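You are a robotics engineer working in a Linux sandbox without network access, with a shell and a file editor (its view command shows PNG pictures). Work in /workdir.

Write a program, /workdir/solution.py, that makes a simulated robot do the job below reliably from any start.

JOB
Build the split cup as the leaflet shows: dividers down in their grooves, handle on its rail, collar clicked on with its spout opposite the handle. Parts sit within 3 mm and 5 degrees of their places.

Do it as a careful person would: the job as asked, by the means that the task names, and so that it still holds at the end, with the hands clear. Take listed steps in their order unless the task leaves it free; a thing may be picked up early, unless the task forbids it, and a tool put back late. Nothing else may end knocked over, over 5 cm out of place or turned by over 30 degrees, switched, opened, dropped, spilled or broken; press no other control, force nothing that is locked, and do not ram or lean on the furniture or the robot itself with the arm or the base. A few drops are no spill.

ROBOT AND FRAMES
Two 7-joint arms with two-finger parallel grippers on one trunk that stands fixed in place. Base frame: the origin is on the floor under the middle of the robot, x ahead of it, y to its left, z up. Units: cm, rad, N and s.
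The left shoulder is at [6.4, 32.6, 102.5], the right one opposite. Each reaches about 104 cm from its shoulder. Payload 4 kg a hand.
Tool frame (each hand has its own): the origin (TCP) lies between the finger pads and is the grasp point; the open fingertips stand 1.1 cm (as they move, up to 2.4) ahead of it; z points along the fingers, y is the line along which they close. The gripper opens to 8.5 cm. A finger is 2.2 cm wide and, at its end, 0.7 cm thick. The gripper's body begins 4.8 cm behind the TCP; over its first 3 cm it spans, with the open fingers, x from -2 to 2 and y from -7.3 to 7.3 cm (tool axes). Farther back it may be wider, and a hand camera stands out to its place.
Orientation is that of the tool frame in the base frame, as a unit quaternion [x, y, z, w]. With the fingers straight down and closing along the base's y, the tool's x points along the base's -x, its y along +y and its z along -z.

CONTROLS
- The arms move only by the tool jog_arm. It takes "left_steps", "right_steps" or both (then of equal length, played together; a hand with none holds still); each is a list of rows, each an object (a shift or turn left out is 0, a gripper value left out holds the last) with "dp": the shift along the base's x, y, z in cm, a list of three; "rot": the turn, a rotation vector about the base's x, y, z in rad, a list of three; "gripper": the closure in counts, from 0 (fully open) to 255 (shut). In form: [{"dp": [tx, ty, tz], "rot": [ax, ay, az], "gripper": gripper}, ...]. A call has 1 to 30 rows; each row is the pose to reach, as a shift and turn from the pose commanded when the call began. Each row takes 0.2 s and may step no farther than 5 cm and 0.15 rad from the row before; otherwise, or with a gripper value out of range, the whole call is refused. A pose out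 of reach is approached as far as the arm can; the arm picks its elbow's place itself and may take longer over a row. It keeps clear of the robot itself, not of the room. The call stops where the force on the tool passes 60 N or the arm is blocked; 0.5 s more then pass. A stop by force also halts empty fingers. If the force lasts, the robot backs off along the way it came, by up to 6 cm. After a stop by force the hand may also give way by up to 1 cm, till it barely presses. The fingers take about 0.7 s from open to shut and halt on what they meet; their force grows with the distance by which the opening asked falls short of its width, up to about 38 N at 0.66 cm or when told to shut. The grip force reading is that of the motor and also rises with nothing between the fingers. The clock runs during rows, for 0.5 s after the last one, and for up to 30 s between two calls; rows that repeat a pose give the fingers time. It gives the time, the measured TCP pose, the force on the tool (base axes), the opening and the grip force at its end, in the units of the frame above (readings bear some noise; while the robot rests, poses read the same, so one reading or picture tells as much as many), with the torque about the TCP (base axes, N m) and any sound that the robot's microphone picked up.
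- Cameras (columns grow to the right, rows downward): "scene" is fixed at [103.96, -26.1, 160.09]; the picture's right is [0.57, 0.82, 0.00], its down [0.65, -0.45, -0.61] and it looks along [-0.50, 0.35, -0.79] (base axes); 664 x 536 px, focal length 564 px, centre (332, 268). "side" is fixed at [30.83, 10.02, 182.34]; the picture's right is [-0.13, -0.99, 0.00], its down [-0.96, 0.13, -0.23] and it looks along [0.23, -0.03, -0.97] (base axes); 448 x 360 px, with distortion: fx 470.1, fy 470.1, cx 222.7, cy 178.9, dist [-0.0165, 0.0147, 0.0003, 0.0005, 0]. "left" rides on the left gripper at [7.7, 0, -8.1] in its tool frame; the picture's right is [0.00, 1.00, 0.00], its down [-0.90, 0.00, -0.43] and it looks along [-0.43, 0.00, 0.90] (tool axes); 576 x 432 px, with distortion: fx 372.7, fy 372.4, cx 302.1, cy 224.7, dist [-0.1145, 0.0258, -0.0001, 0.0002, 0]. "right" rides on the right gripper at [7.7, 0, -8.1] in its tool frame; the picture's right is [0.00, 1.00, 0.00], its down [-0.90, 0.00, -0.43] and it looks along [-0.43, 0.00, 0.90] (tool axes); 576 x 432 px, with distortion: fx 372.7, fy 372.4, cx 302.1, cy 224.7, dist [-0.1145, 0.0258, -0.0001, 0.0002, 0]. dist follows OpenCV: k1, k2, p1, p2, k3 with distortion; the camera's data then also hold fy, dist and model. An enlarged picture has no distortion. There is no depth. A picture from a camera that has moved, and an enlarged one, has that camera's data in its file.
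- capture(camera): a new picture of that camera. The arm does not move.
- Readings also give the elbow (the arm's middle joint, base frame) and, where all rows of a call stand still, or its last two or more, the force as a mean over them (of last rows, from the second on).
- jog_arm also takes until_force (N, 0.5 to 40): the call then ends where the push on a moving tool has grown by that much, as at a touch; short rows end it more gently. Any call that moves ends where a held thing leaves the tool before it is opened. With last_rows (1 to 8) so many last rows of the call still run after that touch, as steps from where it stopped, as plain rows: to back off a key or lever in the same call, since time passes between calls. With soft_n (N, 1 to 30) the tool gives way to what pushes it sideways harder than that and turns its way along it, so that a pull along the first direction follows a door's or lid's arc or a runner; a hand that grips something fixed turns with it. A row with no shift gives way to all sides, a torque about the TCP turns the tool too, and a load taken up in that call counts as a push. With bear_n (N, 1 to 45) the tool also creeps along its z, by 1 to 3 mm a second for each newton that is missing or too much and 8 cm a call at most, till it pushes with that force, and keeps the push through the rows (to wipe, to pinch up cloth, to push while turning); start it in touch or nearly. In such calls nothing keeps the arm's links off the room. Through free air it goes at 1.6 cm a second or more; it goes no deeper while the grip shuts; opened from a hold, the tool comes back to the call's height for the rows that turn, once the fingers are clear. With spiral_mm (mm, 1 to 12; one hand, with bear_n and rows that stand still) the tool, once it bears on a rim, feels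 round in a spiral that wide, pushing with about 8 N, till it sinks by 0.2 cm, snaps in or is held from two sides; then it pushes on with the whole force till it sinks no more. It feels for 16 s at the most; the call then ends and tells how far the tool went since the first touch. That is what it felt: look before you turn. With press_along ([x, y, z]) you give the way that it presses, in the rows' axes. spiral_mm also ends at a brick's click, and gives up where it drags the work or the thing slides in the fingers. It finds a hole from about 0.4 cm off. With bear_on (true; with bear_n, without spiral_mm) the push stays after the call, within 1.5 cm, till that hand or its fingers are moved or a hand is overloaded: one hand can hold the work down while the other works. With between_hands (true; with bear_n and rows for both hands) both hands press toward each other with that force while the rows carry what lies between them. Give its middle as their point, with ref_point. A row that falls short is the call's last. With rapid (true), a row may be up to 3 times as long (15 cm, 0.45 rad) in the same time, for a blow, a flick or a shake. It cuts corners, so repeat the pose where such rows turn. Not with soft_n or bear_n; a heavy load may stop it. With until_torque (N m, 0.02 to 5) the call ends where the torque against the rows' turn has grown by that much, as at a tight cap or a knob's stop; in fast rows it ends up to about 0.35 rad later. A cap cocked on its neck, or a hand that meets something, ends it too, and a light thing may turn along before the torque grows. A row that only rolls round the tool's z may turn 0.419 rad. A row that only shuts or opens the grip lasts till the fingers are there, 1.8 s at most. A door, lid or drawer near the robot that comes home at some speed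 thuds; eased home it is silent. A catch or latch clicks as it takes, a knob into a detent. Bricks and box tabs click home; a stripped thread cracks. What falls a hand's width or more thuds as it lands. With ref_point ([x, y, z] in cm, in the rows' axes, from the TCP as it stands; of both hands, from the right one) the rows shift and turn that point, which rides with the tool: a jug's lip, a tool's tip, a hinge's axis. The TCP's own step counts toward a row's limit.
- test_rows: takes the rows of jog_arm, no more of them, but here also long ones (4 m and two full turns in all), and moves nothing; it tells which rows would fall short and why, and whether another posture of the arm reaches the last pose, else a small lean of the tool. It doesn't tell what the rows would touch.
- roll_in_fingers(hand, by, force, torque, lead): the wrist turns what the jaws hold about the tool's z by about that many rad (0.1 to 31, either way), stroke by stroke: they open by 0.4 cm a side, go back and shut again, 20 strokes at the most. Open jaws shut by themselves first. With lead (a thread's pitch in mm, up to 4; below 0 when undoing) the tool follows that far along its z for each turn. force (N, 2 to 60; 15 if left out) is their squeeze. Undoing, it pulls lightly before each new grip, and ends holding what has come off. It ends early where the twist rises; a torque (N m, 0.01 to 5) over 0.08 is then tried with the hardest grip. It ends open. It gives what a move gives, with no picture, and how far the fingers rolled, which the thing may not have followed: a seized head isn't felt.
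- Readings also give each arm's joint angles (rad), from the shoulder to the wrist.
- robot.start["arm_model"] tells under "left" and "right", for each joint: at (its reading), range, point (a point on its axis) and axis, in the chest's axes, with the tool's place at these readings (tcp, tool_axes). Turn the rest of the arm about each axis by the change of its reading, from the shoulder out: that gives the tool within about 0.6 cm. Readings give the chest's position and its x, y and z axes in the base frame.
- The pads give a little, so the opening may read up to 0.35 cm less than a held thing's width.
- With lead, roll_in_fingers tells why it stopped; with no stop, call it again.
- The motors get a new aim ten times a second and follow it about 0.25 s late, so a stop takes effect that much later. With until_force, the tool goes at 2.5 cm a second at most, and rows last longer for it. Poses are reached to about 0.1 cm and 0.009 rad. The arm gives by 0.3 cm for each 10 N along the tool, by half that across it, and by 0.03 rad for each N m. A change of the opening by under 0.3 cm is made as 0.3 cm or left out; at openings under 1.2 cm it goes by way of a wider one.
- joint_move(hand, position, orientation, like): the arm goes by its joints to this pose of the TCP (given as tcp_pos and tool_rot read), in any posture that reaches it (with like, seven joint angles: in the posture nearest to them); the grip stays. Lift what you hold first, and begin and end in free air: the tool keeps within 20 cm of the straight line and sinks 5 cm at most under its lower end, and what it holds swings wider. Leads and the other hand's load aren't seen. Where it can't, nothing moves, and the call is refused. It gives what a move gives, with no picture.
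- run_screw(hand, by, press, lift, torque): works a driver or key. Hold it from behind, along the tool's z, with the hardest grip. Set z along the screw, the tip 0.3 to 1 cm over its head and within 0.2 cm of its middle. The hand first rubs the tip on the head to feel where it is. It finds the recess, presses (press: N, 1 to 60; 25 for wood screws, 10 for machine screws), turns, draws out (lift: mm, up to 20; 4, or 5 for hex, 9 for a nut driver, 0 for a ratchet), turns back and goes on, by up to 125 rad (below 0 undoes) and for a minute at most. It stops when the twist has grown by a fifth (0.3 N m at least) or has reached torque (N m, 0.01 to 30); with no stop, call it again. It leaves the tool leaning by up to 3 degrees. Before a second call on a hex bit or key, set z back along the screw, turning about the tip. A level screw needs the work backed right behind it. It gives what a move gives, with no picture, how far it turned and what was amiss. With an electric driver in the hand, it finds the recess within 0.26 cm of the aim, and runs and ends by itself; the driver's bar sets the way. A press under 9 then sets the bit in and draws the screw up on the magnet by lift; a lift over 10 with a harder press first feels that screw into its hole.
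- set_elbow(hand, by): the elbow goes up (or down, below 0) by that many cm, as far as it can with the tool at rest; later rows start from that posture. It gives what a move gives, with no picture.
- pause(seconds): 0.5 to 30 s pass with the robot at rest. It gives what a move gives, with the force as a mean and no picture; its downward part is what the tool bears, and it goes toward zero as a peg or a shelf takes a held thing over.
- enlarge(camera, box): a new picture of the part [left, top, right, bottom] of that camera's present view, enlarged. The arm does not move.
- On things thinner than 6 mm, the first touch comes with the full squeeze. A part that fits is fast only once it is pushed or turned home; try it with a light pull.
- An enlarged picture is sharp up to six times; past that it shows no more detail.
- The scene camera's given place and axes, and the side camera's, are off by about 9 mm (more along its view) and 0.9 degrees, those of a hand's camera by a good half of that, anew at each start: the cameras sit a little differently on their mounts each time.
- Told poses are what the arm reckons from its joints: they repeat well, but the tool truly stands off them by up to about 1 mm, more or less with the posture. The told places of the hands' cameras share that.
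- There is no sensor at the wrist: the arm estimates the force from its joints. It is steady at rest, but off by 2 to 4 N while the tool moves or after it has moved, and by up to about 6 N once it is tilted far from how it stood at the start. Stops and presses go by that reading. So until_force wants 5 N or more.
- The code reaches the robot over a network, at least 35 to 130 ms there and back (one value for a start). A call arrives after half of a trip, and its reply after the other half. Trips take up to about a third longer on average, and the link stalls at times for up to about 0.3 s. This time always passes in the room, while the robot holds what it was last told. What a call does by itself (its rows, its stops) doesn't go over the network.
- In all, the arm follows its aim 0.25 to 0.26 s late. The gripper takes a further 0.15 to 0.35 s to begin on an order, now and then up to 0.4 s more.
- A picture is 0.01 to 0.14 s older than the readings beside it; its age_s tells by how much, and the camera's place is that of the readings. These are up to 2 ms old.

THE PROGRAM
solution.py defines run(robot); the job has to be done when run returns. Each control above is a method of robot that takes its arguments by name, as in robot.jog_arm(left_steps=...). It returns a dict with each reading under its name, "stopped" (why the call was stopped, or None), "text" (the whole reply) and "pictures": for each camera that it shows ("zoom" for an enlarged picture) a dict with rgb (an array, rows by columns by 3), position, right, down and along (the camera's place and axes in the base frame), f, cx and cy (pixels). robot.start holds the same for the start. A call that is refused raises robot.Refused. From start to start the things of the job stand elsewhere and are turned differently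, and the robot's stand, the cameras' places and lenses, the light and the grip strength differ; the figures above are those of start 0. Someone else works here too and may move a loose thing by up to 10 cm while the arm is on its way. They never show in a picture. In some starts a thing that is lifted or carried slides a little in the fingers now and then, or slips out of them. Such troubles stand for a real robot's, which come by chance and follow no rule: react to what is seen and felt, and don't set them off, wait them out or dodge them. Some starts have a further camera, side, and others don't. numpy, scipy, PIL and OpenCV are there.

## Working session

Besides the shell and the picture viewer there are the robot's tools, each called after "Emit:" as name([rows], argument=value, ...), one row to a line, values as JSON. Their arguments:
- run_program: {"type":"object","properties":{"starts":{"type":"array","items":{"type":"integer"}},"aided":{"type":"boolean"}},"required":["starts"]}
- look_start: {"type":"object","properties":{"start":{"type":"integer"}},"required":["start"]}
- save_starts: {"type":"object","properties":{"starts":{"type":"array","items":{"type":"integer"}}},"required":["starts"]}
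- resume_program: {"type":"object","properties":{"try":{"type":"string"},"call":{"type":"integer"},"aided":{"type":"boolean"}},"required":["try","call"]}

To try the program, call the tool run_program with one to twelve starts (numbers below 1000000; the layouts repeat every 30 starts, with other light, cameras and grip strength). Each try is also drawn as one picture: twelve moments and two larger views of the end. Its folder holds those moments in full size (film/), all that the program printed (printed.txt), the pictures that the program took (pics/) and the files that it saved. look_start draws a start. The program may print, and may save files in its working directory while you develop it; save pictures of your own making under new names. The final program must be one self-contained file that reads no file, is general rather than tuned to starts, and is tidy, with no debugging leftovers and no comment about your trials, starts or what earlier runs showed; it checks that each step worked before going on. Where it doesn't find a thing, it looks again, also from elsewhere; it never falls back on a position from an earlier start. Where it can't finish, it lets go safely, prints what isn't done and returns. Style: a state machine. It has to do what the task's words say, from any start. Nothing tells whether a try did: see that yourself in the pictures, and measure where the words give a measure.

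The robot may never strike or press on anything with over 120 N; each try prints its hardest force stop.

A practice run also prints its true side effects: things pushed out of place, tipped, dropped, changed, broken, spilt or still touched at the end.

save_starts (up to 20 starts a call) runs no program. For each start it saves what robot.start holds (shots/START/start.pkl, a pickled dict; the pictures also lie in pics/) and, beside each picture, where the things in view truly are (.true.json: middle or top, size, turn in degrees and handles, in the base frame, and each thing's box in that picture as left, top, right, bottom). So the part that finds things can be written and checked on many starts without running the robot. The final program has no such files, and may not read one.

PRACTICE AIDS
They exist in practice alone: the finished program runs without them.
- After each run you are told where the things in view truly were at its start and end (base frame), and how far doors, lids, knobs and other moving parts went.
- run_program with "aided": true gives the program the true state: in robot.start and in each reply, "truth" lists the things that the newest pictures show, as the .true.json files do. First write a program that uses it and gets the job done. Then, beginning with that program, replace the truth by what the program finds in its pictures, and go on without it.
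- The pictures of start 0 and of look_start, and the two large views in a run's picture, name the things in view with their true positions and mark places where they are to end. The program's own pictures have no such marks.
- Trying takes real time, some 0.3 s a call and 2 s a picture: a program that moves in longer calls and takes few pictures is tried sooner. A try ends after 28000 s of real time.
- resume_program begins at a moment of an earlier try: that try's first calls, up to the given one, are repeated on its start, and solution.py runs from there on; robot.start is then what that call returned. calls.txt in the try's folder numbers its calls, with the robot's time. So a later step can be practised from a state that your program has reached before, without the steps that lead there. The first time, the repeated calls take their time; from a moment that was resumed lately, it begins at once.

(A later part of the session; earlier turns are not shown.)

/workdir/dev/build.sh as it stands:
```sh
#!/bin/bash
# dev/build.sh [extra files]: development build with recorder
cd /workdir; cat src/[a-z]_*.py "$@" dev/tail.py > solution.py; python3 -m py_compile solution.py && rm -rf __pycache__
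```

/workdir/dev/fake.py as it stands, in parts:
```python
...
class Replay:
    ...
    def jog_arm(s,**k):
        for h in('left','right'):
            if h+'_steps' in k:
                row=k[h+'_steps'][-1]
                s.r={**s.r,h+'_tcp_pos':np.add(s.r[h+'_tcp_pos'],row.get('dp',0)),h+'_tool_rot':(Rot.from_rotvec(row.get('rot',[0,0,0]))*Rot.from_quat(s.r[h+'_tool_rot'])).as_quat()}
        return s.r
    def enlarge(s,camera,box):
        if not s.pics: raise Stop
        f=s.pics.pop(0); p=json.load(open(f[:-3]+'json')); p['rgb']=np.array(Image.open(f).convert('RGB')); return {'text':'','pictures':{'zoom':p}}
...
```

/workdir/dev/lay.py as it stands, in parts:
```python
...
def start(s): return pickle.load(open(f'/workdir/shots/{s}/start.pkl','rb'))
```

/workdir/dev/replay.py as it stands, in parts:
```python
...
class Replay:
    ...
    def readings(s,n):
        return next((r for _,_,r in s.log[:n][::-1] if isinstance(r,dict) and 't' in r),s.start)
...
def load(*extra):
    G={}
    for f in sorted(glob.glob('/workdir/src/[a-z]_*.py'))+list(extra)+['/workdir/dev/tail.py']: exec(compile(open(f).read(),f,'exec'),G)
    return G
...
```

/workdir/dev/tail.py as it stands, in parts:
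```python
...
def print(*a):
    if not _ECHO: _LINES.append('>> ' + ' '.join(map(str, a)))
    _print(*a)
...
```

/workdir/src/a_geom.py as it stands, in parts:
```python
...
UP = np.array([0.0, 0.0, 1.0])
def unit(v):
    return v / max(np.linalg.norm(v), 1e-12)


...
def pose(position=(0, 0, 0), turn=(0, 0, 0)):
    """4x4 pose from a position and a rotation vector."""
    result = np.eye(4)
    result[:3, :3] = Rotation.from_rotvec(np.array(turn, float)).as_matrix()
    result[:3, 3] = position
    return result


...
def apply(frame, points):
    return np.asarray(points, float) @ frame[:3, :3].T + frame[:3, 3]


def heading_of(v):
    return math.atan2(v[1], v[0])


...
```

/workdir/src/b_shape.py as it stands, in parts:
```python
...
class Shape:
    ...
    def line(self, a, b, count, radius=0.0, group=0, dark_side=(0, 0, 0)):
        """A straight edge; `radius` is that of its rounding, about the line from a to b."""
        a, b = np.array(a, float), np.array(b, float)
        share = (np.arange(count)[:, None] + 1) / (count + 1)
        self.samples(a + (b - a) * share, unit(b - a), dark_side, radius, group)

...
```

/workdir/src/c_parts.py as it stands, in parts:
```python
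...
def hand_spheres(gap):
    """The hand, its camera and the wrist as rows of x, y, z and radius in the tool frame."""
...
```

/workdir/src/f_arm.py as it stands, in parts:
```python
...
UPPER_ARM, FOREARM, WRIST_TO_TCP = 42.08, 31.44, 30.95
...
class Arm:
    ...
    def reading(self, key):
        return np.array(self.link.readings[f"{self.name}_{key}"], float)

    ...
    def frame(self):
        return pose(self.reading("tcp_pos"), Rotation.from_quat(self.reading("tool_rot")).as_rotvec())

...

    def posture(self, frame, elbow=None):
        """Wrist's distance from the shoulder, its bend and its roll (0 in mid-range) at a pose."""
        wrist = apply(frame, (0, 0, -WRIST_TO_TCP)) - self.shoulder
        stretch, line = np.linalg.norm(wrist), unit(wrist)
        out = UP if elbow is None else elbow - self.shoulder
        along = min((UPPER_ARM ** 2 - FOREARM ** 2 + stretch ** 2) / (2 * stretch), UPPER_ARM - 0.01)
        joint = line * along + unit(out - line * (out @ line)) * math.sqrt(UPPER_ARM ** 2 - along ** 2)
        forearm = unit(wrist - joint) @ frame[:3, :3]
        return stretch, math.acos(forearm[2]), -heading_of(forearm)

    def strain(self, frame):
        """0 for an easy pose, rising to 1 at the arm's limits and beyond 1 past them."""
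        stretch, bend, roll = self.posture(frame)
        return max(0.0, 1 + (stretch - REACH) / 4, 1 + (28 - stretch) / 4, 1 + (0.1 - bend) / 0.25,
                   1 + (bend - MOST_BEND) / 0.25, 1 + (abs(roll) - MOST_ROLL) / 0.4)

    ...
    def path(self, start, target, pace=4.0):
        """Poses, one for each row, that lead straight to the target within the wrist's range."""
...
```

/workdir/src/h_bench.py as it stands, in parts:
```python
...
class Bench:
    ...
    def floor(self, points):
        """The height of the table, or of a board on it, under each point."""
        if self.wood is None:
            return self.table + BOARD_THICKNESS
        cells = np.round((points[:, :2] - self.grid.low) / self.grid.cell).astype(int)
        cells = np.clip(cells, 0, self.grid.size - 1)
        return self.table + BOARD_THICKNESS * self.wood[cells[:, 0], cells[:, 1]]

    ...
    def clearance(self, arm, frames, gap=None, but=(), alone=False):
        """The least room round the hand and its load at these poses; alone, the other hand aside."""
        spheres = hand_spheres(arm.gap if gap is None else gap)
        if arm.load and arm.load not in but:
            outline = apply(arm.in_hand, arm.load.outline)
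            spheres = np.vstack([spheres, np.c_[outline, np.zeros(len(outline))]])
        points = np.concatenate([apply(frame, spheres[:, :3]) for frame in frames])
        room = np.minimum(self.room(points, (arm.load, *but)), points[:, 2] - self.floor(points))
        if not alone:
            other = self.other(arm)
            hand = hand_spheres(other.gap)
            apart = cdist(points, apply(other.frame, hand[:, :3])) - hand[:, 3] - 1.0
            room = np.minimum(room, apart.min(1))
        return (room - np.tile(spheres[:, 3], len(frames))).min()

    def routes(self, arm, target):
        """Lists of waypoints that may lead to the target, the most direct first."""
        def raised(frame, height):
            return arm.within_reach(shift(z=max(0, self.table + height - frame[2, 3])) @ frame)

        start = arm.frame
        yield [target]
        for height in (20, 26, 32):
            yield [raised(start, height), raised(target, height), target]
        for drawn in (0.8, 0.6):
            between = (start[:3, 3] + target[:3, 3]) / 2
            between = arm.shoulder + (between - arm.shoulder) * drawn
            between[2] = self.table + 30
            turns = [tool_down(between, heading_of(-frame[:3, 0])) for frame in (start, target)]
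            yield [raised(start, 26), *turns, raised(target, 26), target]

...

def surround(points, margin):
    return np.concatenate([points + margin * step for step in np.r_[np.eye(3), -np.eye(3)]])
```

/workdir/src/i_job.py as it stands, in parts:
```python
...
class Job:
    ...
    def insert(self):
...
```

```bash
cd /workdir && sed -n '/STATE plan_cup/,$p' runs/014_start30/notes.txt; tail -25 runs/014_start30/calls.txt | cut -c1-250
```

```text
[31] STATE plan_cup cup t 48.7
[31] STATE pick cup t 48.7
[31] plan left 0.0 grasp t [ 0.   -4.25  8.6 ] r [180.   0.   0.] goal [56.24  7.   75.95] yaw -115.0 tilt 0.0
[36] before grasp 0.97 t [ 0.02 -0.03 -0.04] r [-0.01  0.05  0.09]
[38] gripped 0.4 28.4 [-1.8 -2.9  3. ]
[39] lifted 0.4 [-0.7 -1.6 -1.5]
[39] STATE set_down cup t 69.2
[41]    ! jog_arm ["stopped in row 8 (left hand): the force on the tool changed by as much as was asked; the commanded pose now lies on the row's line, as far along as th"]
[41] set down True t [-0.01  0.02  0.04] r [ 0.1  -0.06  0.19] 0.4
[43] STATE choose cup t 76.5
[43] STATE measure_cup cup t 76.5
[46] view 1.0 [55.85  7.33 75.91] yaw -115.0 tilt 0.0 t [-0.01  0.01  0.01] r [-0.26 -0.12 -0.14]
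[48] view 0.99 [56.19  7.14 75.79] yaw -115.0 tilt 0.0 t [-0.24  0.15  0.29] r [-0.21 -0.17 -0.15]
[50] view 1.0 [56.24  6.97 76.07] yaw -115.0 tilt 0.0 t [-0.38  0.38  0.11] r [-0.24 -0.18 -0.11]
[52] view 1.0 [56.23  7.07 75.91] yaw -115.0 tilt 0.0 t [-0.31  0.24  0.21] r [-0.26 -0.17 -0.11]
[54] view 0.98 [56.19  7.05 75.99] yaw -115.0 tilt 0.0 t [-0.39  0.29  0.12] r [-0.23 -0.08 -0.18]
[56] view 1.0 [56.19  7.04 75.99] yaw -115.0 tilt 0.0 t [-0.39  0.3   0.13] r [-0.21 -0.09 -0.13]
[58] view 0.99 [56.2   7.03 75.96] yaw -115.0 tilt 0.0 t [-0.37  0.29  0.16] r [-0.22 -0.14 -0.06]
[58] rail [np.float64(4.32), np.float64(1.27)]
[58] mount right t [-0.36  0.27  0.17] r [-0.25 -0.15 -0.01] 0.95 [56.2   7.03 75.95] yaw -115.5 tilt 0.0 <off [-0.05  0.01  0.  ] 0.5 true tilt 0>
[58] STATE choose cup t 96.2
[58] STATE locate teal divider t 96.2
[64] loose teal divider [np.float64(0.93), np.float64(0.26), np.float64(0.32), np.float64(0.21)] [57.18 30.9  76.81] yaw 89.7 tilt 0.1 <off [ 0.08  0.09 -0.11] -0.3 true tilt 0>
[64] STATE pick teal divider t 110.4
[64] plan left 0.0 grasp t [-0.    0.   11.15] r [  0. 180.   0.] goal [57.    6.64 76.25] yaw -115.5 tilt 0.0
[68] before grasp 0.76 t [0.01 0.09 0.  ] r [0.15 0.01 0.22]
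[72] gripped 0.24 26.1 [-0.6 -1.3  1.6]
[73] lifted 0.24 [-0.6 -0.7  0.2]
[73] STATE align teal divider t 121.4
[82]    ! jog_arm ['right hand out of reach, approached as far as the arm can: row 8 (row 8: the arm would meet the other arm; short by 3.5 cm and 0.052 rad)']
>> setback in align: the right arm did not get to [ 47.  11. 102.]
[82] STATE recover teal divider t 136.9
[82] STATE survey teal divider t 136.9
[84]    ! jog_arm ['right hand out of reach, approached as far as the arm can: row 1 (row 1: the arm would meet the other arm; short by 3.5 cm and 0.122 rad)']
>> setback in survey: the right arm did not get to [ 47.   3. 115.]
[84] STATE recover teal divider t 138.8
[84] STATE survey teal divider t 138.8
[86]    ! jog_arm ['right hand out of reach, approached as far as the arm can: row 1 (row 1: the arm would meet the other arm; short by 3.4 cm and 0.087 rad)']
>> setback in survey: the right arm did not get to [ 49.   6. 116.]
[86] STATE give_up teal divider t 140.8
>> not done: teal divider, teal divider, pink divider, pink divider, handle, collar
>> cpu 12
62 108.0 s enlarge
63 110.4 s jog_arm
64 110.5 s enlarge
65 111.6 s jog_arm
66 113.2 s jog_arm
67 114.2 s jog_arm
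68 114.2 s enlarge
69 116.5 s jog_arm
70 117.2 s jog_arm
71 118.0 s jog_arm
72 119.8 s jog_arm
73 121.4 s jog_arm
74 122.4 s jog_arm
75 127.0 s jog_arm
76 127.9 s jog_arm
77 128.7 s jog_arm
78 129.9 s jog_arm
79 130.7 s jog_arm
80 132.7 s jog_arm
81 134.5 s jog_arm
82 136.9 s jog_arm
83 138.1 s jog_arm
84 138.8 s jog_arm
85 140.0 s jog_arm
86 140.8 s jog_arm
```

View /workdir/runs/014_start30/film.png

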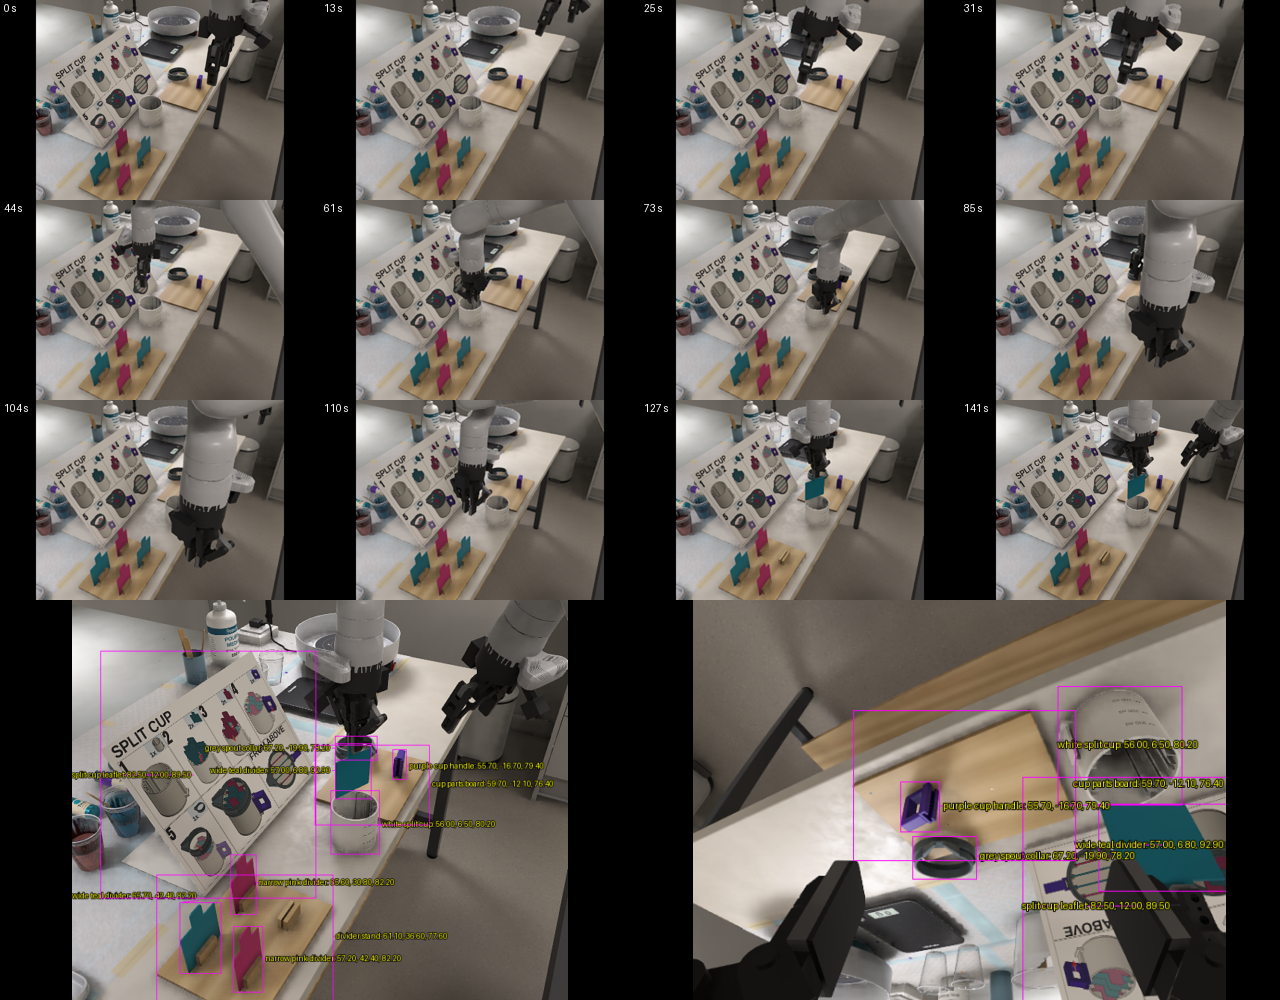

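```bash
cd /workdir && grep -l test_rows runs/*/calls.txt; cat > /tmp/d2.py <<'E'
import sys; sys.path.insert(0,'/workdir/dev')
from replay import *
G=load(); R=Replay('014')
from scipy.spatial.transform import Rotation as Ro
from scipy.spatial.distance import cdist
for n in range(75,87):
    r=R.readings(n); P={}
    for a in('left','right'):
        M=Ro.from_quat(r[a+'_tool_rot']).as_matrix(); t=np.array(r[a+'_tcp_pos']); w=t-M[:,2]*30.95; e=np.array(r[a+'_elbow'])
        sh=np.add(R.start['chest position'],R.start['arm_model'][a]['point'][1])
        P[a]=(np.vstack([np.linspace(sh,e,20),np.linspace(e,w,20),np.linspace(w,t,20)]),e,w,t,M)
    D=cdist(P['left'][0],P['right'][0]); i=np.unravel_index(D.argmin(),D.shape)
    print(n,D.min().round(1),i,'L',P['left'][1],P['left'][2].round(),P['left'][3],'R',P['right'][1],P['right'][2].round(),P['right'][3], (-P['right'][4][:,0]).round(2))
# elbow model check
link=type('L',(),{})(); link.robot=R; link.readings=R.start
for a in('left','right'):
    arm=G['Arm'](link,a); out=[]
    for n in range(3,87,4):
        link.readings=R.readings(n); w=G['apply'](arm.frame,(0,0,-30.95))-arm.shoulder; line=G['unit'](w); e=arm.reading('elbow')-arm.shoulder
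        up=G['unit'](G['UP']-line*line[2]); s=np.cross(up,line); out.append(round(np.degrees(np.arctan2(e@s,e@up))))
    print(a,out)
E
python3 /tmp/d2.py
```

```text
runs/007_start0/calls.txt
75 55.6 (np.int64(19), np.int64(14)) L [ 27.71  17.5  135.01] [ 57.   8. 129.] [57.09  7.8  98.39] R [  7.41 -34.4  144.49] [ 36. -46. 139.] [ 36.03 -46.02 107.94] [ 0.35 -0.94 -0.01]
76 54.7 (np.int64(19), np.int64(14)) L [ 27.6  16.6 134.7] [ 57.   7. 129.] [57.    6.64 98.52] R [  7.41 -34.4  144.49] [ 36. -46. 139.] [ 36.03 -46.03 107.94] [ 0.35 -0.94 -0.01]
77 54.7 (np.int64(19), np.int64(14)) L [ 27.72  16.51 134.51] [ 57.   7. 130.] [57.    6.65 98.64] R [  7.41 -34.4  144.49] [ 36. -46. 139.] [ 36.03 -46.03 107.94] [ 0.35 -0.94 -0.01]
78 54.7 (np.int64(19), np.int64(14)) L [ 27.72  16.51 134.51] [ 57.   7. 130.] [57.01  6.65 98.64] R [  7.41 -34.4  144.49] [ 36. -46. 139.] [ 36.03 -46.03 107.94] [ 0.35 -0.94 -0.01]
79 54.7 (np.int64(19), np.int64(14)) L [ 27.72  16.51 134.51] [ 57.   7. 130.] [57.01  6.65 98.64] R [  7.41 -34.4  144.49] [ 36. -46. 139.] [ 36.03 -46.03 107.94] [ 0.35 -0.94 -0.01]
80 38.0 (np.int64(28), np.int64(43)) L [ 27.72  16.51 134.51] [ 57.   7. 130.] [57.02  6.66 98.63] R [ -2.19 -31.69 143.72] [ 27. -24. 137.] [ 27.5  -23.68 105.98] [ 0.34 -0.94  0.01]
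81 38.2 (np.int64(28), np.int64(43)) L [ 27.72  16.51 134.51] [ 57.   7. 130.] [57.01  6.65 98.64] R [ -1.59 -33.01 143.91] [ 28. -24. 137.] [ 27.58 -23.74 105.92] [ 0.9  -0.43 -0.  ]
82 11.4 (np.int64(24), np.int64(39)) L [ 27.72  16.51 134.51] [ 57.   7. 130.] [57.01  6.66 98.63] R [ 20.99 -24.99 141.  ] [ 31.   4. 132.] [ 40.26  -1.22 103.38] [ 0.85 -0.4   0.35]
83 11.4 (np.int64(24), np.int64(39)) L [ 27.72  16.51 134.51] [ 57.   7. 130.] [57.01  6.64 98.64] R [ 21.   -25.1  141.01] [ 31.   4. 132.] [ 40.25  -1.26 103.39] [ 0.85 -0.4   0.35]
84 11.4 (np.int64(24), np.int64(39)) L [ 27.72  16.51 134.51] [ 57.   7. 130.] [57.02  6.64 98.64] R [ 21.   -25.1  141.01] [ 31.   4. 132.] [ 40.25  -1.26 103.38] [ 0.85 -0.4   0.35]
85 11.4 (np.int64(24), np.int64(39)) L [ 27.72  16.51 134.51] [ 57.   7. 130.] [57.02  6.64 98.64] R [ 21.   -25.1  141.01] [ 31.   4. 132.] [ 40.25  -1.26 103.38] [ 0.85 -0.4   0.35]
86 11.4 (np.int64(24), np.int64(39)) L [ 27.72  16.51 134.51] [ 57.   7. 130.] [57.01  6.64 98.64] R [ 21.   -25.1  141.01] [ 31.   4. 132.] [ 40.25  -1.26 103.38] [ 0.85 -0.4   0.35]
left [3, 11, 5, 5, 9, 6, -11, -13, 13, 13, 12, 3, 2, 2, 2, 7, 8, 8, -13, -15, -15]
right [-3, -3, -15, -6, -1, -1, -1, -1, -1, -1, -1, -26, -11, 2, -2, -1, -1, -1, -1, -1, -18]
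```

```bash
cd /workdir && python3 - <<'E'
p='src/f_arm.py'; s=open(p).read()
old=s[s.index('    def posture(self'):s.index('    def strain(self')]
new='''    def limbs(self, frame, elbow=None):
        """Elbow and wrist at a tool pose; the elbow is near the one given, or else at its highest."""
        wrist = apply(frame, (0, 0, -WRIST_TO_TCP))
        stretch, line = np.linalg.norm(wrist - self.shoulder), unit(wrist - self.shoulder)
        out = UP if elbow is None else elbow - self.shoulder
        along = min((UPPER_ARM ** 2 - FOREARM ** 2 + stretch ** 2) / (2 * stretch), UPPER_ARM - 0.01)
        across = unit(out - line * (out @ line)) * math.sqrt(UPPER_ARM ** 2 - along ** 2)
        return self.shoulder + line * along + across, wrist

    def posture(self, frame, elbow=None):
        """Wrist's distance from the shoulder, its bend and its roll (0 in mid-range) at a pose."""
        elbow, wrist = self.limbs(frame, elbow)
        forearm = unit(wrist - elbow) @ frame[:3, :3]
        return np.linalg.norm(wrist - self.shoulder), math.acos(forearm[2]), -heading_of(forearm)

    def limb_spheres(self, frame, elbow=None):
        elbow, wrist = self.limbs(frame, elbow)
        points = np.vstack([np.linspace(self.shoulder, elbow, 7), np.linspace(elbow, wrist, 7)])
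        return np.c_[points, np.full(len(points), 6.0)]

'''
s=s.replace(old,new); open(p,'w').write(s)
p='src/h_bench.py'; s=open(p).read()
old=s[s.index('        points = np.concatenate([apply(frame, spheres[:, :3])'):s.index('    def routes(self')]
new='''        mine = np.concatenate([placed(frame, spheres) for frame in frames])
        points = mine[:, :3]
        room = np.minimum(self.room(points, (arm.load, *but)), points[:, 2] - self.floor(points))
        room = (room - mine[:, 3]).min()
        if not alone:
            other = self.other(arm)
            mine = np.concatenate([mine] + [arm.limb_spheres(frame) for frame in frames])
            theirs = np.concatenate([placed(other.frame, hand_spheres(other.gap)),
                                     other.limb_spheres(other.frame, other.reading("elbow"))])
            apart = cdist(mine[:, :3], theirs[:, :3]) - mine[:, 3:] - theirs[:, 3]
            room = min(room, apart.min() - 1.0)
        return room

'''
s=s.replace(old,new)
s=s.replace('''def surround(points''','''def placed(frame, spheres):
    return np.c_[apply(frame, spheres[:, :3]), spheres[:, 3]]


def surround(points''')
open(p,'w').write(s)
E
dev/build.sh
```

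```text
(no output)
```

Emit:
run_program(starts=[30], aided=true)

```text
start 30: the program ran to its end; ended at 426 s after 279 calls; force stops 0; side effects: sc narrow1 is still touched; picture: runs/015_start30/film.png
truly, at the start (base frame, cm): white split cup middle [65.1, 11.1, 80.2], turned -109.0 degrees; narrow pink divider middle [57.2, 42.4, 82.2], turned -90.0 degrees; wide teal divider middle [57.1, 30.8, 82.2], turned -90.0 degrees; wide teal divider middle [65.7, 42.4, 82.2], turned -90.0 degrees; narrow pink divider middle [65.6, 30.8, 82.2], turned -90.0 degrees; purple cup handle middle [55.7, -16.7, 79.4], turned -80.0 degrees; grey spout collar middle [67.2, -19.9, 78.2], turned -25.0 degrees; cup parts board middle [59.7, -12.1, 76.4], turned -89.0 degrees; divider stand middle [61.1, 36.6, 77.6], turned -90.0 degrees
truly, at the end (base frame, cm): white split cup middle [55.5, 6.5, 80.2], turned -117.0 degrees; narrow pink divider middle [58.1, 5.8, 81.7], turned 63.0 degrees; wide teal divider middle [56.6, 6.6, 81.7], turned 63.0 degrees; wide teal divider middle [55.0, 7.4, 81.7], turned 63.0 degrees; narrow pink divider middle [53.8, 5.4, 90.3], turned -49.0 degrees; purple cup handle middle [55.7, -16.7, 79.4], turned -80.0 degrees; grey spout collar middle [67.2, -19.9, 78.2], turned -25.0 degrees; cup parts board middle [59.7, -12.1, 76.4], turned -89.0 degrees; split cup leaflet middle [82.5, 12.0, 89.5], turned -90.0 degrees; divider stand middle [61.2, 36.6, 77.6], turned -90.0 degrees
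setback in locate: the right arm did not get to [ 36. -46. 108.]
setback in press: the left arm did not get to [58.  6. 93.]
setback in insert: the pink divider did not enter
not done: pink divider, pink divider, handle, collar
cpu 20
```

```bash
cd /workdir && sed -n '/STATE locate/,$p' runs/015_start30/notes.txt | grep -v coarse | cut -c1-230
```

```text
[60] STATE locate teal divider t 98.6
[66] loose teal divider [np.float64(0.93), np.float64(0.26), np.float64(0.25), np.float64(0.23)] [57.24 30.88 76.7 ] yaw 89.7 tilt 0.2 <off [ 0.13  0.06 -0.23] -0.3 true tilt 0>
[66] STATE pick teal divider t 113.7
[66] plan left 0.0 grasp t [-0.    0.   11.15] r [  0. 180.   0.] goal [56.75  6.56 76.26] yaw -117.0 tilt 0.0
[70] before grasp 0.99 t [0.01 0.09 0.  ] r [0.27 0.01 0.23]
[77] gripped 0.24 26.0 [-0.8 -1.2  2.5]
[78] lifted 0.24 [-0.6 -2.8  0.2]
[78] STATE align teal divider t 127.6
[87] cup 0.92 t [ 0.02  0.09 -0.09] r [-0.11  0.04 -0.3 ] <off [-0.02 -0.01 -0.08] -0.3 true tilt 0>
[87] teal divider 0.93 moved t [-0.16 -0.04 -0.03] r [-0.13  0.35  0.03] to seat t [-0.21 -0.13 11.2 ] r [-0.09  0.63  0.38]
[90] cup 0.91 t [ 0.   -0.02 -0.04] r [-0.09 -0.   -0.03] <off [-0.04 -0.   -0.12] -0.3 true tilt 0>
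[90] teal divider 0.95 moved t [-0.01  0.03  0.03] r [ 0.1   0.04 -0.03] to seat t [-0.01 -0.    8.81] r [ 0.13 -0.16  0.37]
[93] STATE insert teal divider t 145.2
[94] lower 6.8999999999999995 False t [-0.07  0.03  6.89] r [-0.2   0.18 -0.04] [-0.9 -1.   3.9] [ 0.04 -0.03  0.36]
[95] lower -0.3 False t [ 0.03 -0.02  0.1 ] r [-0.16  0.02 -0.14] [-2.9 -1.1  9.4] [ 0.12 -0.05  0.27]
[97] STATE check teal divider t 155.6
[99] cup 0.95 t [-0.01 -0.1  -0.06] r [-0.03 -0.12 -0.06] <off [-0.01  0.05 -0.18] -0.4 true tilt 0>
[99] teal divider 0.89 moved t [ 0.07 -0.16 -0.03] r [-0.13 -0.63 -0.51] to seat t [ 0.11 -0.08  0.14] r [-0.26 -0.49 -0.59]
[99] STATE choose teal divider t 155.6
[99] STATE locate teal divider t 155.6
[107] loose teal divider [np.float64(0.81), np.float64(0.25), np.float64(0.22), np.float64(0.13)] [65.71 42.51 76.66] yaw 89.6 tilt 0.1 <off [ 0.02  0.11 -0.27] -0.4 true tilt 0>
[107] STATE pick teal divider t 174.8
[107] plan left 0.32 grasp t [-0.    0.   11.15] r [  0. 180.   0.] goal [55.14  7.37 76.07] yaw -117.4 tilt 0.3
[111] before grasp 0.83 t [ 0.01  0.07 -0.  ] r [0.08 0.01 0.21]
[123] gripped 0.24 26.1 [-1.2 -1.7  2.6]
[124] lifted 0.24 [-1.8 -1.3  0.5]
[124] STATE align teal divider t 193.1
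[133] cup 0.89 t [0.02 0.05 0.09] r [ 0.03  0.03 -0.38] <off [ 0.01  0.01 -0.09] -0.7 true tilt 0>
[133] teal divider 0.8 moved t [-0.12  0.02  0.05] r [ 0.06  0.1  -0.23] to seat t [-0.12 -0.   11.19] r [0.11 0.11 0.02]
[136] cup 0.91 t [-0.01 -0.05 -0.03] r [0.01 0.03 0.25] <off [-0.02  0.04 -0.12] -0.5 true tilt 0>
[136] teal divider 0.97 moved t [-0.03 -0.05 -0.02] r [-0.18 -0.19  0.18] to seat t [-0.02  0.01  8.65] r [-0.07 -0.11 -0.15]
[136] STATE insert teal divider t 208.4
[137] lower 6.8999999999999995 False t [ 0.04 -0.05  6.88] r [-0.07 -0.11 -0.15] [-2.3 -1.6  2.9] [ 0.12 -0.32  0.23]
[138] lower -0.3 False t [-0.03  0.01  0.07] r [-0.01 -0.01  0.36] [-3.4 -2.2  8.4] [ 0.41 -0.25  0.14]
[140] STATE check teal divider t 219.0
[142] cup 0.67 t [ 0.01  0.09 -0.05] r [-0.11 -0.1   1.24] <off [-0.23  0.09 -0.17] -0.2 true tilt 0>
[142] teal divider 0.9 moved t [-0.    0.38 -0.11] r [ 0.67 -0.17  1.1 ] to seat t [-0.06  0.3   0.  ] r [ 0.77 -0.09  0.22]
[142] STATE choose teal divider t 219.0
[142] STATE locate pink divider t 219.0
[143]    ! jog_arm ['right hand out of reach, approached as far as the arm can: row 15 (row 15: joint 6, 7 at its end (1 is at the shoulder); short by 0.4 cm and 0.035 rad']
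>> setback in locate: the right arm did not get to [ 36. -46. 108.]
[143] STATE recover pink divider t 223.8
[143] STATE survey pink divider t 223.8
[158] rim 0.38947007060050964 [56.4   6.8  84.46] (array([-0.86, -0.04,  0.51]), np.float64(23.295519418285174))
[158] table 75.963908908568 edge 49.1213708205248 foot 72.1213708205248
[158] STATE measure_cup pink divider t 246.5
[161] view 0.97 [56.26  6.76 75.88] yaw -116.2 tilt 0.0 t [-0.1   0.34  0.59] r [-0.38  0.5  -0.45]
[163] view 1.0 [56.24  6.79 75.87] yaw -116.2 tilt 0.0 t [-0.1   0.34  0.59] r [-0.38  0.5  -0.45]
[165] view 1.0 [56.25  6.81 75.86] yaw -116.2 tilt 0.0 t [-0.1   0.34  0.59] r [-0.38  0.5  -0.45]
[165] rail [np.float64(4.18), np.float64(0.72)]
[165] mount left t [-0.1   0.34  0.59] r [-0.38  0.5  -0.45] 0.76 [56.25  6.8  75.86] yaw -116.0 tilt 0.0 <off [-0.   -0.01 -0.09] -0.0 true tilt 0>
[165] STATE choose pink divider t 256.4
[165] STATE locate pink divider t 256.4
[174] loose pink divider [np.float64(0.8), np.float64(0.15), np.float64(0.26), np.float64(0.23)] [57.25 42.58 76.65] yaw 89.6 tilt 0.0 <off [ 0.05  0.18 -0.28] -0.4 true tilt 0>
[174] STATE pick pink divider t 278.6
[174] plan left 0.38 grasp t [-0.    0.   11.15] r [  0. 180.   0.] goal [58.56  5.67 76.16] yaw -116.0 tilt 0.0
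[178] before grasp 1.0 t [-0.04  0.07  0.  ] r [-0.01 -0.05  0.22]
[184] gripped 0.24 25.9 [-2.2 -1.5  1.3]
[185] lifted 0.24 [-1.7 -2.2 -1. ]
[185] STATE align pink divider t 292.0
[194] cup 0.91 t [ 0.04 -0.04 -0.03] r [-0.12 -0.05 -0.16] <off [-0.04 -0.03 -0.12] -0.2 true tilt 0>
[194] pink divider 0.92 moved t [-0.18 -0.05  0.  ] r [-0.18  0.18 -0.08] to seat t [-0.2  -0.05 11.23] r [-0.15  0.29 -0.13]
[197] cup 0.95 t [-0.04  0.01  0.03] r [-0.06 -0.   -0.09] <off [-0.02  0.   -0.09] -0.3 true tilt 0>
[197] pink divider 0.95 moved t [-0.03  0.02  0.05] r [ 0.07 -0.25  0.12] to seat t [0.04 0.03 8.72] r [ 0.37 -0.2   0.58]
[205] STATE insert pink divider t 313.8
[206] lower 6.8999999999999995 False t [-0.06 -0.04  6.83] r [-0.01  0.05  0.17] [-1.3 -3.1  3.4] [ 0.44 -0.14  0.22]
[207] lower -0.3 False t [-0.03  0.02  0.07] r [-0.02  0.05 -0.34] [-3.  -0.9  8.8] [ 0.21 -0.12  0.27]
[209] STATE check pink divider t 324.6
[211] cup 0.46 t [-0.03 -0.03 -0.01] r [ 0.52 -0.04 -0.85] <off [ 0.42 -0.13 -0.1 ] -0.1 true tilt 0>
[211] pink divider 0.37 moved t [ 0.07 -0.09  0.2 ] r [ 1.46  0.07 -1.17] to seat t [ 0.03 -0.03  0.25] r [ 0.93  0.16 -0.66]
[211] STATE press pink divider t 324.6
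[215] pressed left t [ 0.05 -0.01 -0.23] r [-0.05  0.06 -0.42] [-3.   0.3 18.3]
>> setback in press: the left arm did not get to [58.  6. 93.]
[216] STATE recover pink divider t 338.7
[216] STATE survey pink divider t 338.7
[231] rim 0.39944663643836975 [55.6   7.   84.36] (array([-0.86, -0.04,  0.51]), np.float64(23.295519418285174))
[231] table 75.85929476575386 edge 49.45937288067922 foot 72.05937288067922
[231] STATE measure_cup pink divider t 359.5
[234] view 0.88 [55.77  6.89 75.86] yaw -117.1 tilt 0.0 t [-0.1   0.34  0.59] r [-0.38  0.5  -0.45]
[236] view 0.99 [55.79  6.95 75.84] yaw -117.1 tilt 0.0 t [-0.1   0.34  0.59] r [-0.38  0.5  -0.45]
[238] view 1.0 [55.78  6.99 75.86] yaw -117.1 tilt 0.0 t [-0.1   0.34  0.59] r [-0.38  0.5  -0.45]
[238] rail [np.float64(1.38), np.float64(1.43)]
[238] mount left t [-0.1   0.34  0.59] r [-0.38  0.5  -0.45] 0.66 [55.78  6.99 75.86] yaw 129.4 tilt 0.0 <off [-0.08  0.93 -0.09] -113.6 true tilt 0>
[238] STATE choose pink divider t 368.9
[238] STATE locate pink divider t 368.9
[247] loose pink divider [np.float64(0.75), np.float64(0.31), np.float64(0.22), np.float64(0.16)] [65.71 30.82 76.88] yaw 89.7 tilt 0.3 <off [ 0.09  0.01 -0.05] -0.3 true tilt 0>
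[247] STATE pick pink divider t 391.3
[247] plan left 0.38 grasp t [-0.    0.   11.15] r [  0. 180.   0.] goal [53.8   5.35 76.16] yaw 129.4 tilt 0.0
[251] before grasp 0.96 t [-0.    0.04  0.  ] r [ 0.21 -0.02  0.23]
[257] gripped 0.24 25.9 [-1.7  0.1  1.5]
[258] lifted 0.24 [-1.8 -2.2  0.4]
[258] STATE align pink divider t 404.3
[266] cup 0.71 t [ 0.11 -0.01 -0.04] r [0.08 0.05 1.01] <off [-0.15  1.02 -0.13] -112.6 true tilt 0>
[266] pink divider 0.98 moved t [ 0.02 -0.01 -0.28] r [0.01 0.28 0.16] to seat t [-0.04 -0.08 10.97] r [-0.27  0.14 -1.11]
[269] cup 0.72 t [-0.03 -0.    0.04] r [-0.04 -0.02  0.49] <off [-0.13  0.99 -0.1 ] -112.1 true tilt 0>
[269] pink divider 0.95 moved t [-0.06  0.01  0.1 ] r [-0.1   0.17 -0.12] to seat t [0.03 0.05 8.68] r [ 0.11  0.17 -0.71]
[277] STATE insert pink divider t 422.7
[278]    ! jog_arm ["stopped in row 9 (left hand): the force on the tool changed by as much as was asked; the commanded pose now lies on the row's line, as far along as th"]
[278] lower 6.8999999999999995 True t [-0.07 -0.02  7.98] r [-0.05 -0.03  0.06] [-1.4 -1.6  4.4] [ 0.12 -0.06  0.11]
>> setback in insert: the pink divider did not enter
[279] STATE give_up pink divider t 425.9
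>> not done: pink divider, pink divider, handle, collar
>> cpu 20
```

View /workdir/runs/015_start30/film.png

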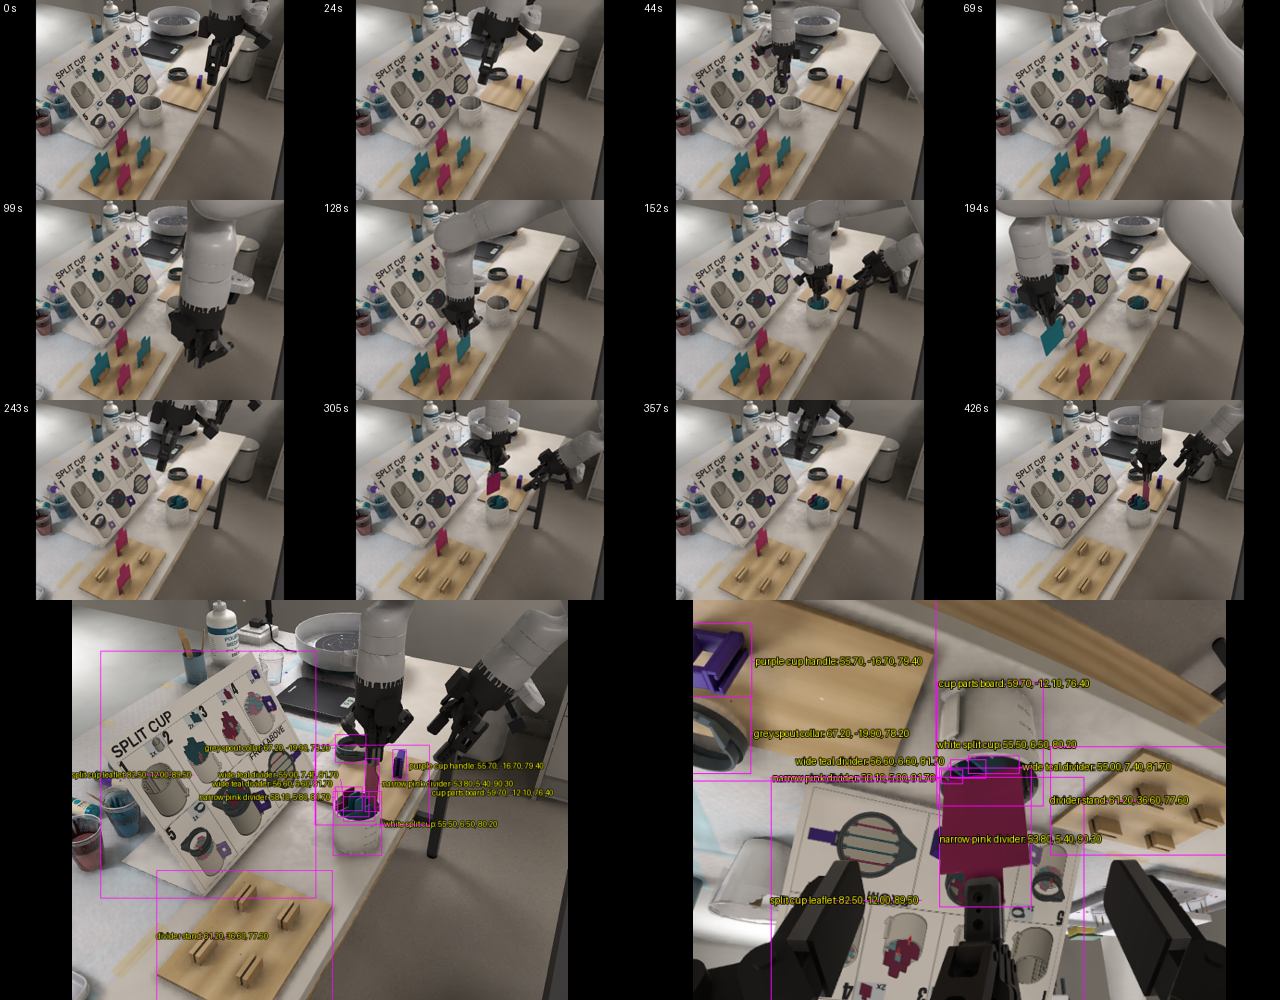

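```bash
cd /workdir && cat > dev/calls.py <<'E'
import sys; sys.path.insert(0,'/workdir/dev')
from replay import *
from scipy.spatial.transform import Rotation as Ro
np.set_printoptions(suppress=True,precision=2,linewidth=200)
R=Replay(sys.argv[1])
for rg in sys.argv[2:]:
  a,b=map(int,rg.split('-'))
  for n in range(a,b+1):
    name,kw,r=R.log[n-1]
    if isinstance(r,str): print(n,name,'REFUSED',r); continue
    tr=[(t['centre'],t.get('yaw')) for t in r.get('truth') or [] if t['name']=='white split cup']
    if 't' not in r: print(n,name,kw,tr); continue
    h='left' if 'left_steps' in kw or kw.get('hand')=='left' else 'right'; rows=kw.get(h+'_steps',[{}])
    last={k:np.round(v,3).tolist() for k,v in rows[-1].items()}
    print(n,name[:3],h[0],len(rows),last,{k:v for k,v in kw.items() if 'steps' not in k},'->',np.array(r[h+'_tcp_pos']),'gap',r[h+'_finger_gap'],r[h+'_gripper_force'],'F',np.array(r[h+'_wrist_force']),'q',np.array(r[h+'_joint angles'])[4:],tr,r.get('sound') or '',[l[:200] for l in r['text'].split('\n') if 'reach' in l or 'sound' in l or 'hear' in l])
  print()
E
python3 dev/calls.py 015 94-99 135-143 197-216
```

```text
94 jog l 12 {'dp': [-0.02, -0.037, -1.732], 'rot': [0.004, 0.001, 0.001]} {'until_force': 7.0} -> [56.9   6.38 94.17] gap 0.24 26.5 F [-0.9 -1.   3.9] q [-0.27  1.31 -1.4 ] [([55.8, 6.4, 80.2], -117.0)]  []
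95 jog l 18 {'dp': [-0.1, 0.013, -7.192], 'rot': [-0.004, -0.002, 0.001]} {'until_force': 10} -> [56.8   6.36 87.38] gap 0.24 26.1 F [-2.9 -1.1  9.4] q [-0.29  1.13 -1.37] [([55.7, 6.4, 80.2], -117.0)]  []
96 jog l 3 {'gripper': 220} {} -> [56.79  6.35 87.39] gap 1.2 0.1 F [-1.8 -2.1  2.7] q [-0.29  1.14 -1.37] [([55.7, 6.4, 80.2], -117.0)]  []
97 jog l 3 {'dp': [0.029, -0.001, 4.0], 'rot': [0.0, 0.0, 0.0]} {} -> [56.8   6.36 91.04] gap 1.2 0.1 F [-2.  -1.5 -0.1] q [-0.27  1.22 -1.39] [([55.7, 6.4, 80.2], -117.0)]  []
98 enlarge {'camera': 'left', 'box': [132, 92, 433, 318]} [([55.7, 6.4, 80.2], -117.0)]
99 enlarge {'camera': 'right', 'box': [211, 71, 412, 222]} [([55.7, 6.4, 80.2], -117.0)]

135 enlarge {'camera': 'left', 'box': [135, 88, 500, 362]} [([55.7, 6.4, 80.2], -117.0)]
136 enlarge {'camera': 'right', 'box': [161, 143, 440, 353]} [([55.7, 6.4, 80.2], -117.0)]
137 jog l 12 {'dp': [-0.066, -0.014, -1.748], 'rot': [0.001, -0.002, 0.003]} {'until_force': 7.0} -> [55.09  7.2  94.13] gap 0.24 25.6 F [-2.3 -1.6  2.9] q [-0.34  1.27 -1.33] [([55.7, 6.4, 80.2], -118.0)]  []
138 jog l 18 {'dp': [0.014, 0.006, -7.178], 'rot': [0.001, -0.002, 0.003]} {'until_force': 10} -> [55.13  7.23 87.32] gap 0.24 25.8 F [-3.4 -2.2  8.4] q [-0.37  1.1  -1.31] [([55.7, 6.5, 80.2], -117.0)]  []
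139 jog l 3 {'gripper': 220} {} -> [55.12  7.23 87.32] gap 1.2 0.0 F [-2.2 -2.7  2.6] q [-0.37  1.11 -1.31] [([56.0, 6.3, 80.2], -116.0)]  []
140 jog l 3 {'dp': [0.011, -0.003, 4.0], 'rot': [-0.0, -0.0, -0.0]} {} -> [55.16  7.3  90.99] gap 1.2 0.0 F [-0.7 -1.5  0.9] q [-0.35  1.19 -1.32] [([56.0, 6.3, 80.2], -116.0)]  []
141 enlarge {'camera': 'left', 'box': [171, 93, 474, 320]} [([56.0, 6.3, 80.2], -116.0)]
142 enlarge {'camera': 'right', 'box': [200, 73, 402, 224]} [([56.0, 6.3, 80.2], -116.0)]
143 jog r 20 {'dp': [-3.272, -27.077, 5.976], 'rot': [-1.341, 0.081, 2.206]} {} -> [ 39.92 -13.1  100.7 ] gap 8.53 0.0 F [-0.7  1.7 -0.3] q [1.34 2.05 3.06] [([56.0, 6.3, 80.2], -116.0)]  ['right hand out of reach, approached as far as the arm can: row 15 (row 15: joint 6, 7 at its end (1 is at the shoulder); short by 0.4 cm and 0.035 rad)']

197 enlarge {'camera': 'right', 'box': [166, 111, 486, 351]} [([56.0, 6.3, 80.2], -116.0)]
198 jog l 1 {'dp': [0.041, -0.014, -0.021], 'rot': [0.006, 0.004, -0.01]} {} -> [58.61  5.51 95.98] gap 0.24 26.1 F [-2.  -1.8  3.1] q [-0.4   1.42 -1.35] [([56.0, 6.3, 80.2], -116.0)]  []
199 jog l 1 {'dp': [-0.109, -0.044, -0.041], 'rot': [0.003, -0.007, -0.003]} {} -> [58.45  5.46 95.92] gap 0.24 26.0 F [-1.7 -1.6  1.7] q [-0.39  1.41 -1.35] [([56.0, 6.3, 80.2], -116.0)]  []
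200 jog l 1 {'dp': [0.051, 0.006, 0.019], 'rot': [-0.001, 0.0, 0.006]} {} -> [58.54  5.48 95.97] gap 0.24 26.5 F [-1.5 -1.3  2.1] q [-0.39  1.41 -1.36] [([56.0, 6.3, 80.2], -116.0)]  []
201 jog l 1 {'dp': [-0.04, -0.024, -0.031], 'rot': [-0.0, -0.0, -0.0]} {} -> [58.44  5.43 95.95] gap 0.24 26.3 F [-0.8 -0.8  1.8] q [-0.39  1.41 -1.36] [([56.0, 6.3, 80.2], -116.0)]  []
202 jog l 1 {'dp': [0.06, 0.026, -0.011], 'rot': [-0.0, -0.0, -0.0]} {} -> [58.56  5.49 95.95] gap 0.24 26.1 F [-1.2 -1.3  1.7] q [-0.39  1.41 -1.36] [([56.0, 6.3, 80.2], -116.0)]  []
203 jog l 1 {'dp': [-0.06, -0.034, -0.011], 'rot': [-0.0, -0.0, -0.0]} {} -> [58.44  5.42 95.97] gap 0.24 26.3 F [-1.  -1.2  1.5] q [-0.39  1.41 -1.36] [([56.0, 6.3, 80.2], -116.0)]  []
204 jog l 1 {'dp': [0.06, 0.036, -0.031], 'rot': [-0.0, -0.0, -0.0]} {} -> [58.56  5.47 95.91] gap 0.24 25.7 F [-1.4 -1.2  0.9] q [-0.39  1.41 -1.36] [([56.0, 6.3, 80.2], -116.0)]  []
205 jog l 1 {'dp': [-0.06, -0.014, 0.029], 'rot': [-0.0, -0.0, -0.0]} {} -> [58.44  5.42 95.98] gap 0.24 25.9 F [-1.  -0.6  0.1] q [-0.39  1.41 -1.36] [([56.0, 6.3, 80.2], -116.0)]  []
206 jog l 13 {'dp': [0.032, 0.051, -1.841], 'rot': [-0.001, 0.0, -0.003]} {'until_force': 7.0} -> [58.48  5.53 94.07] gap 0.24 26.0 F [-1.3 -3.1  3.4] q [-0.4   1.36 -1.35] [([56.0, 6.3, 80.2], -116.0)]  []
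207 jog l 18 {'dp': [-0.008, -0.059, -7.131], 'rot': [-0.001, 0.0, -0.003]} {'until_force': 10} -> [58.5   5.48 87.31] gap 0.24 26.2 F [-3.  -0.9  8.8] q [-0.42  1.2  -1.31] [([56.0, 6.3, 80.2], -116.0)]  []
208 jog l 3 {'gripper': 220} {} -> [58.49  5.47 87.32] gap 1.2 0.0 F [-2.3 -1.6  3.3] q [-0.42  1.2  -1.31] [([55.5, 6.5, 80.2], -117.0)]  []
209 jog l 3 {'dp': [0.004, -0.007, 4.0], 'rot': [-0.0, 0.0, -0.0]} {} -> [58.48  5.42 90.96] gap 1.2 0.2 F [-2.2 -1.2 -0.6] q [-0.4   1.28 -1.33] [([55.5, 6.5, 80.2], -117.0)]  []
210 enlarge {'camera': 'left', 'box': [95, 97, 389, 318]} [([55.5, 6.5, 80.2], -117.0)]
211 enlarge {'camera': 'right', 'box': [227, 75, 425, 223]} [([55.5, 6.5, 80.2], -117.0)]
212 jog r 14 {'dp': [-9.66, -50.83, 11.479], 'rot': [0.429, 0.662, -1.23]} {} -> [ 36.06 -46.   107.87] gap 8.53 0.1 F [-1.   2.4 -1.1] q [0.58 1.6  1.61] [([55.5, 6.5, 80.2], -117.0)]  []
213 jog l 3 {'gripper': 255} {} -> [58.48  5.42 90.96] gap 0.0 25.5 F [-2.4 -0.4  0.7] q [-0.4   1.28 -1.33] [([55.5, 6.5, 80.2], -117.0)]  []
214 jog l 13 {'dp': [-0.045, 0.318, 0.405], 'rot': [-0.002, -0.006, -1.579]} {} -> [58.46  5.73 91.34] gap 0.0 26.2 F [-1.8 -1.6  2.8] q [-0.12  1.23  0.08] [([55.5, 6.5, 80.2], -117.0)]  []
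215 jog l 20 {'dp': [-0.02, 0.007, -2.98], 'rot': [0.004, -0.0, 0.004]} {'until_force': 35} -> [58.48  5.73 89.34] gap 0.0 22.3 F [-3.   0.3 18.3] q [-0.12  1.18  0.07] [([55.6, 6.5, 80.3], -117.0)]  []
216 jog l 2 {'dp': [-0.045, 0.008, 4.025], 'rot': [0.001, 0.0, -0.007]} {} -> [58.33  5.73 92.38] gap 0.0 26.2 F [-2.1 -1.   0.8] q [-0.13  1.26  0.08] [([55.5, 6.5, 80.2], -117.0)]  []
```

```bash
cd /workdir && cat > solution.py <<'E'
import numpy as np
def run(robot):
    def cup(r): return [(t['centre'],t.get('yaw'),t.get('tilt')) for t in r.get('truth') or [] if t['name'] in('white split cup',)]
    robot.enlarge(camera='left',box=[170,150,434,348])
    for c in (246,238,230,222,214,206,198):
        r=robot.jog_arm(left_steps=[{'gripper':c}]*3)
        print(c,r['left_finger_gap'],r['left_gripper_force'],r['left_wrist_force'],cup(r))
        if c in(238,214): 
            robot.enlarge(camera='left',box=[170,150,434,348]); robot.enlarge(camera='right',box=[200,73,402,224])
E
```

```text
(no output)
```

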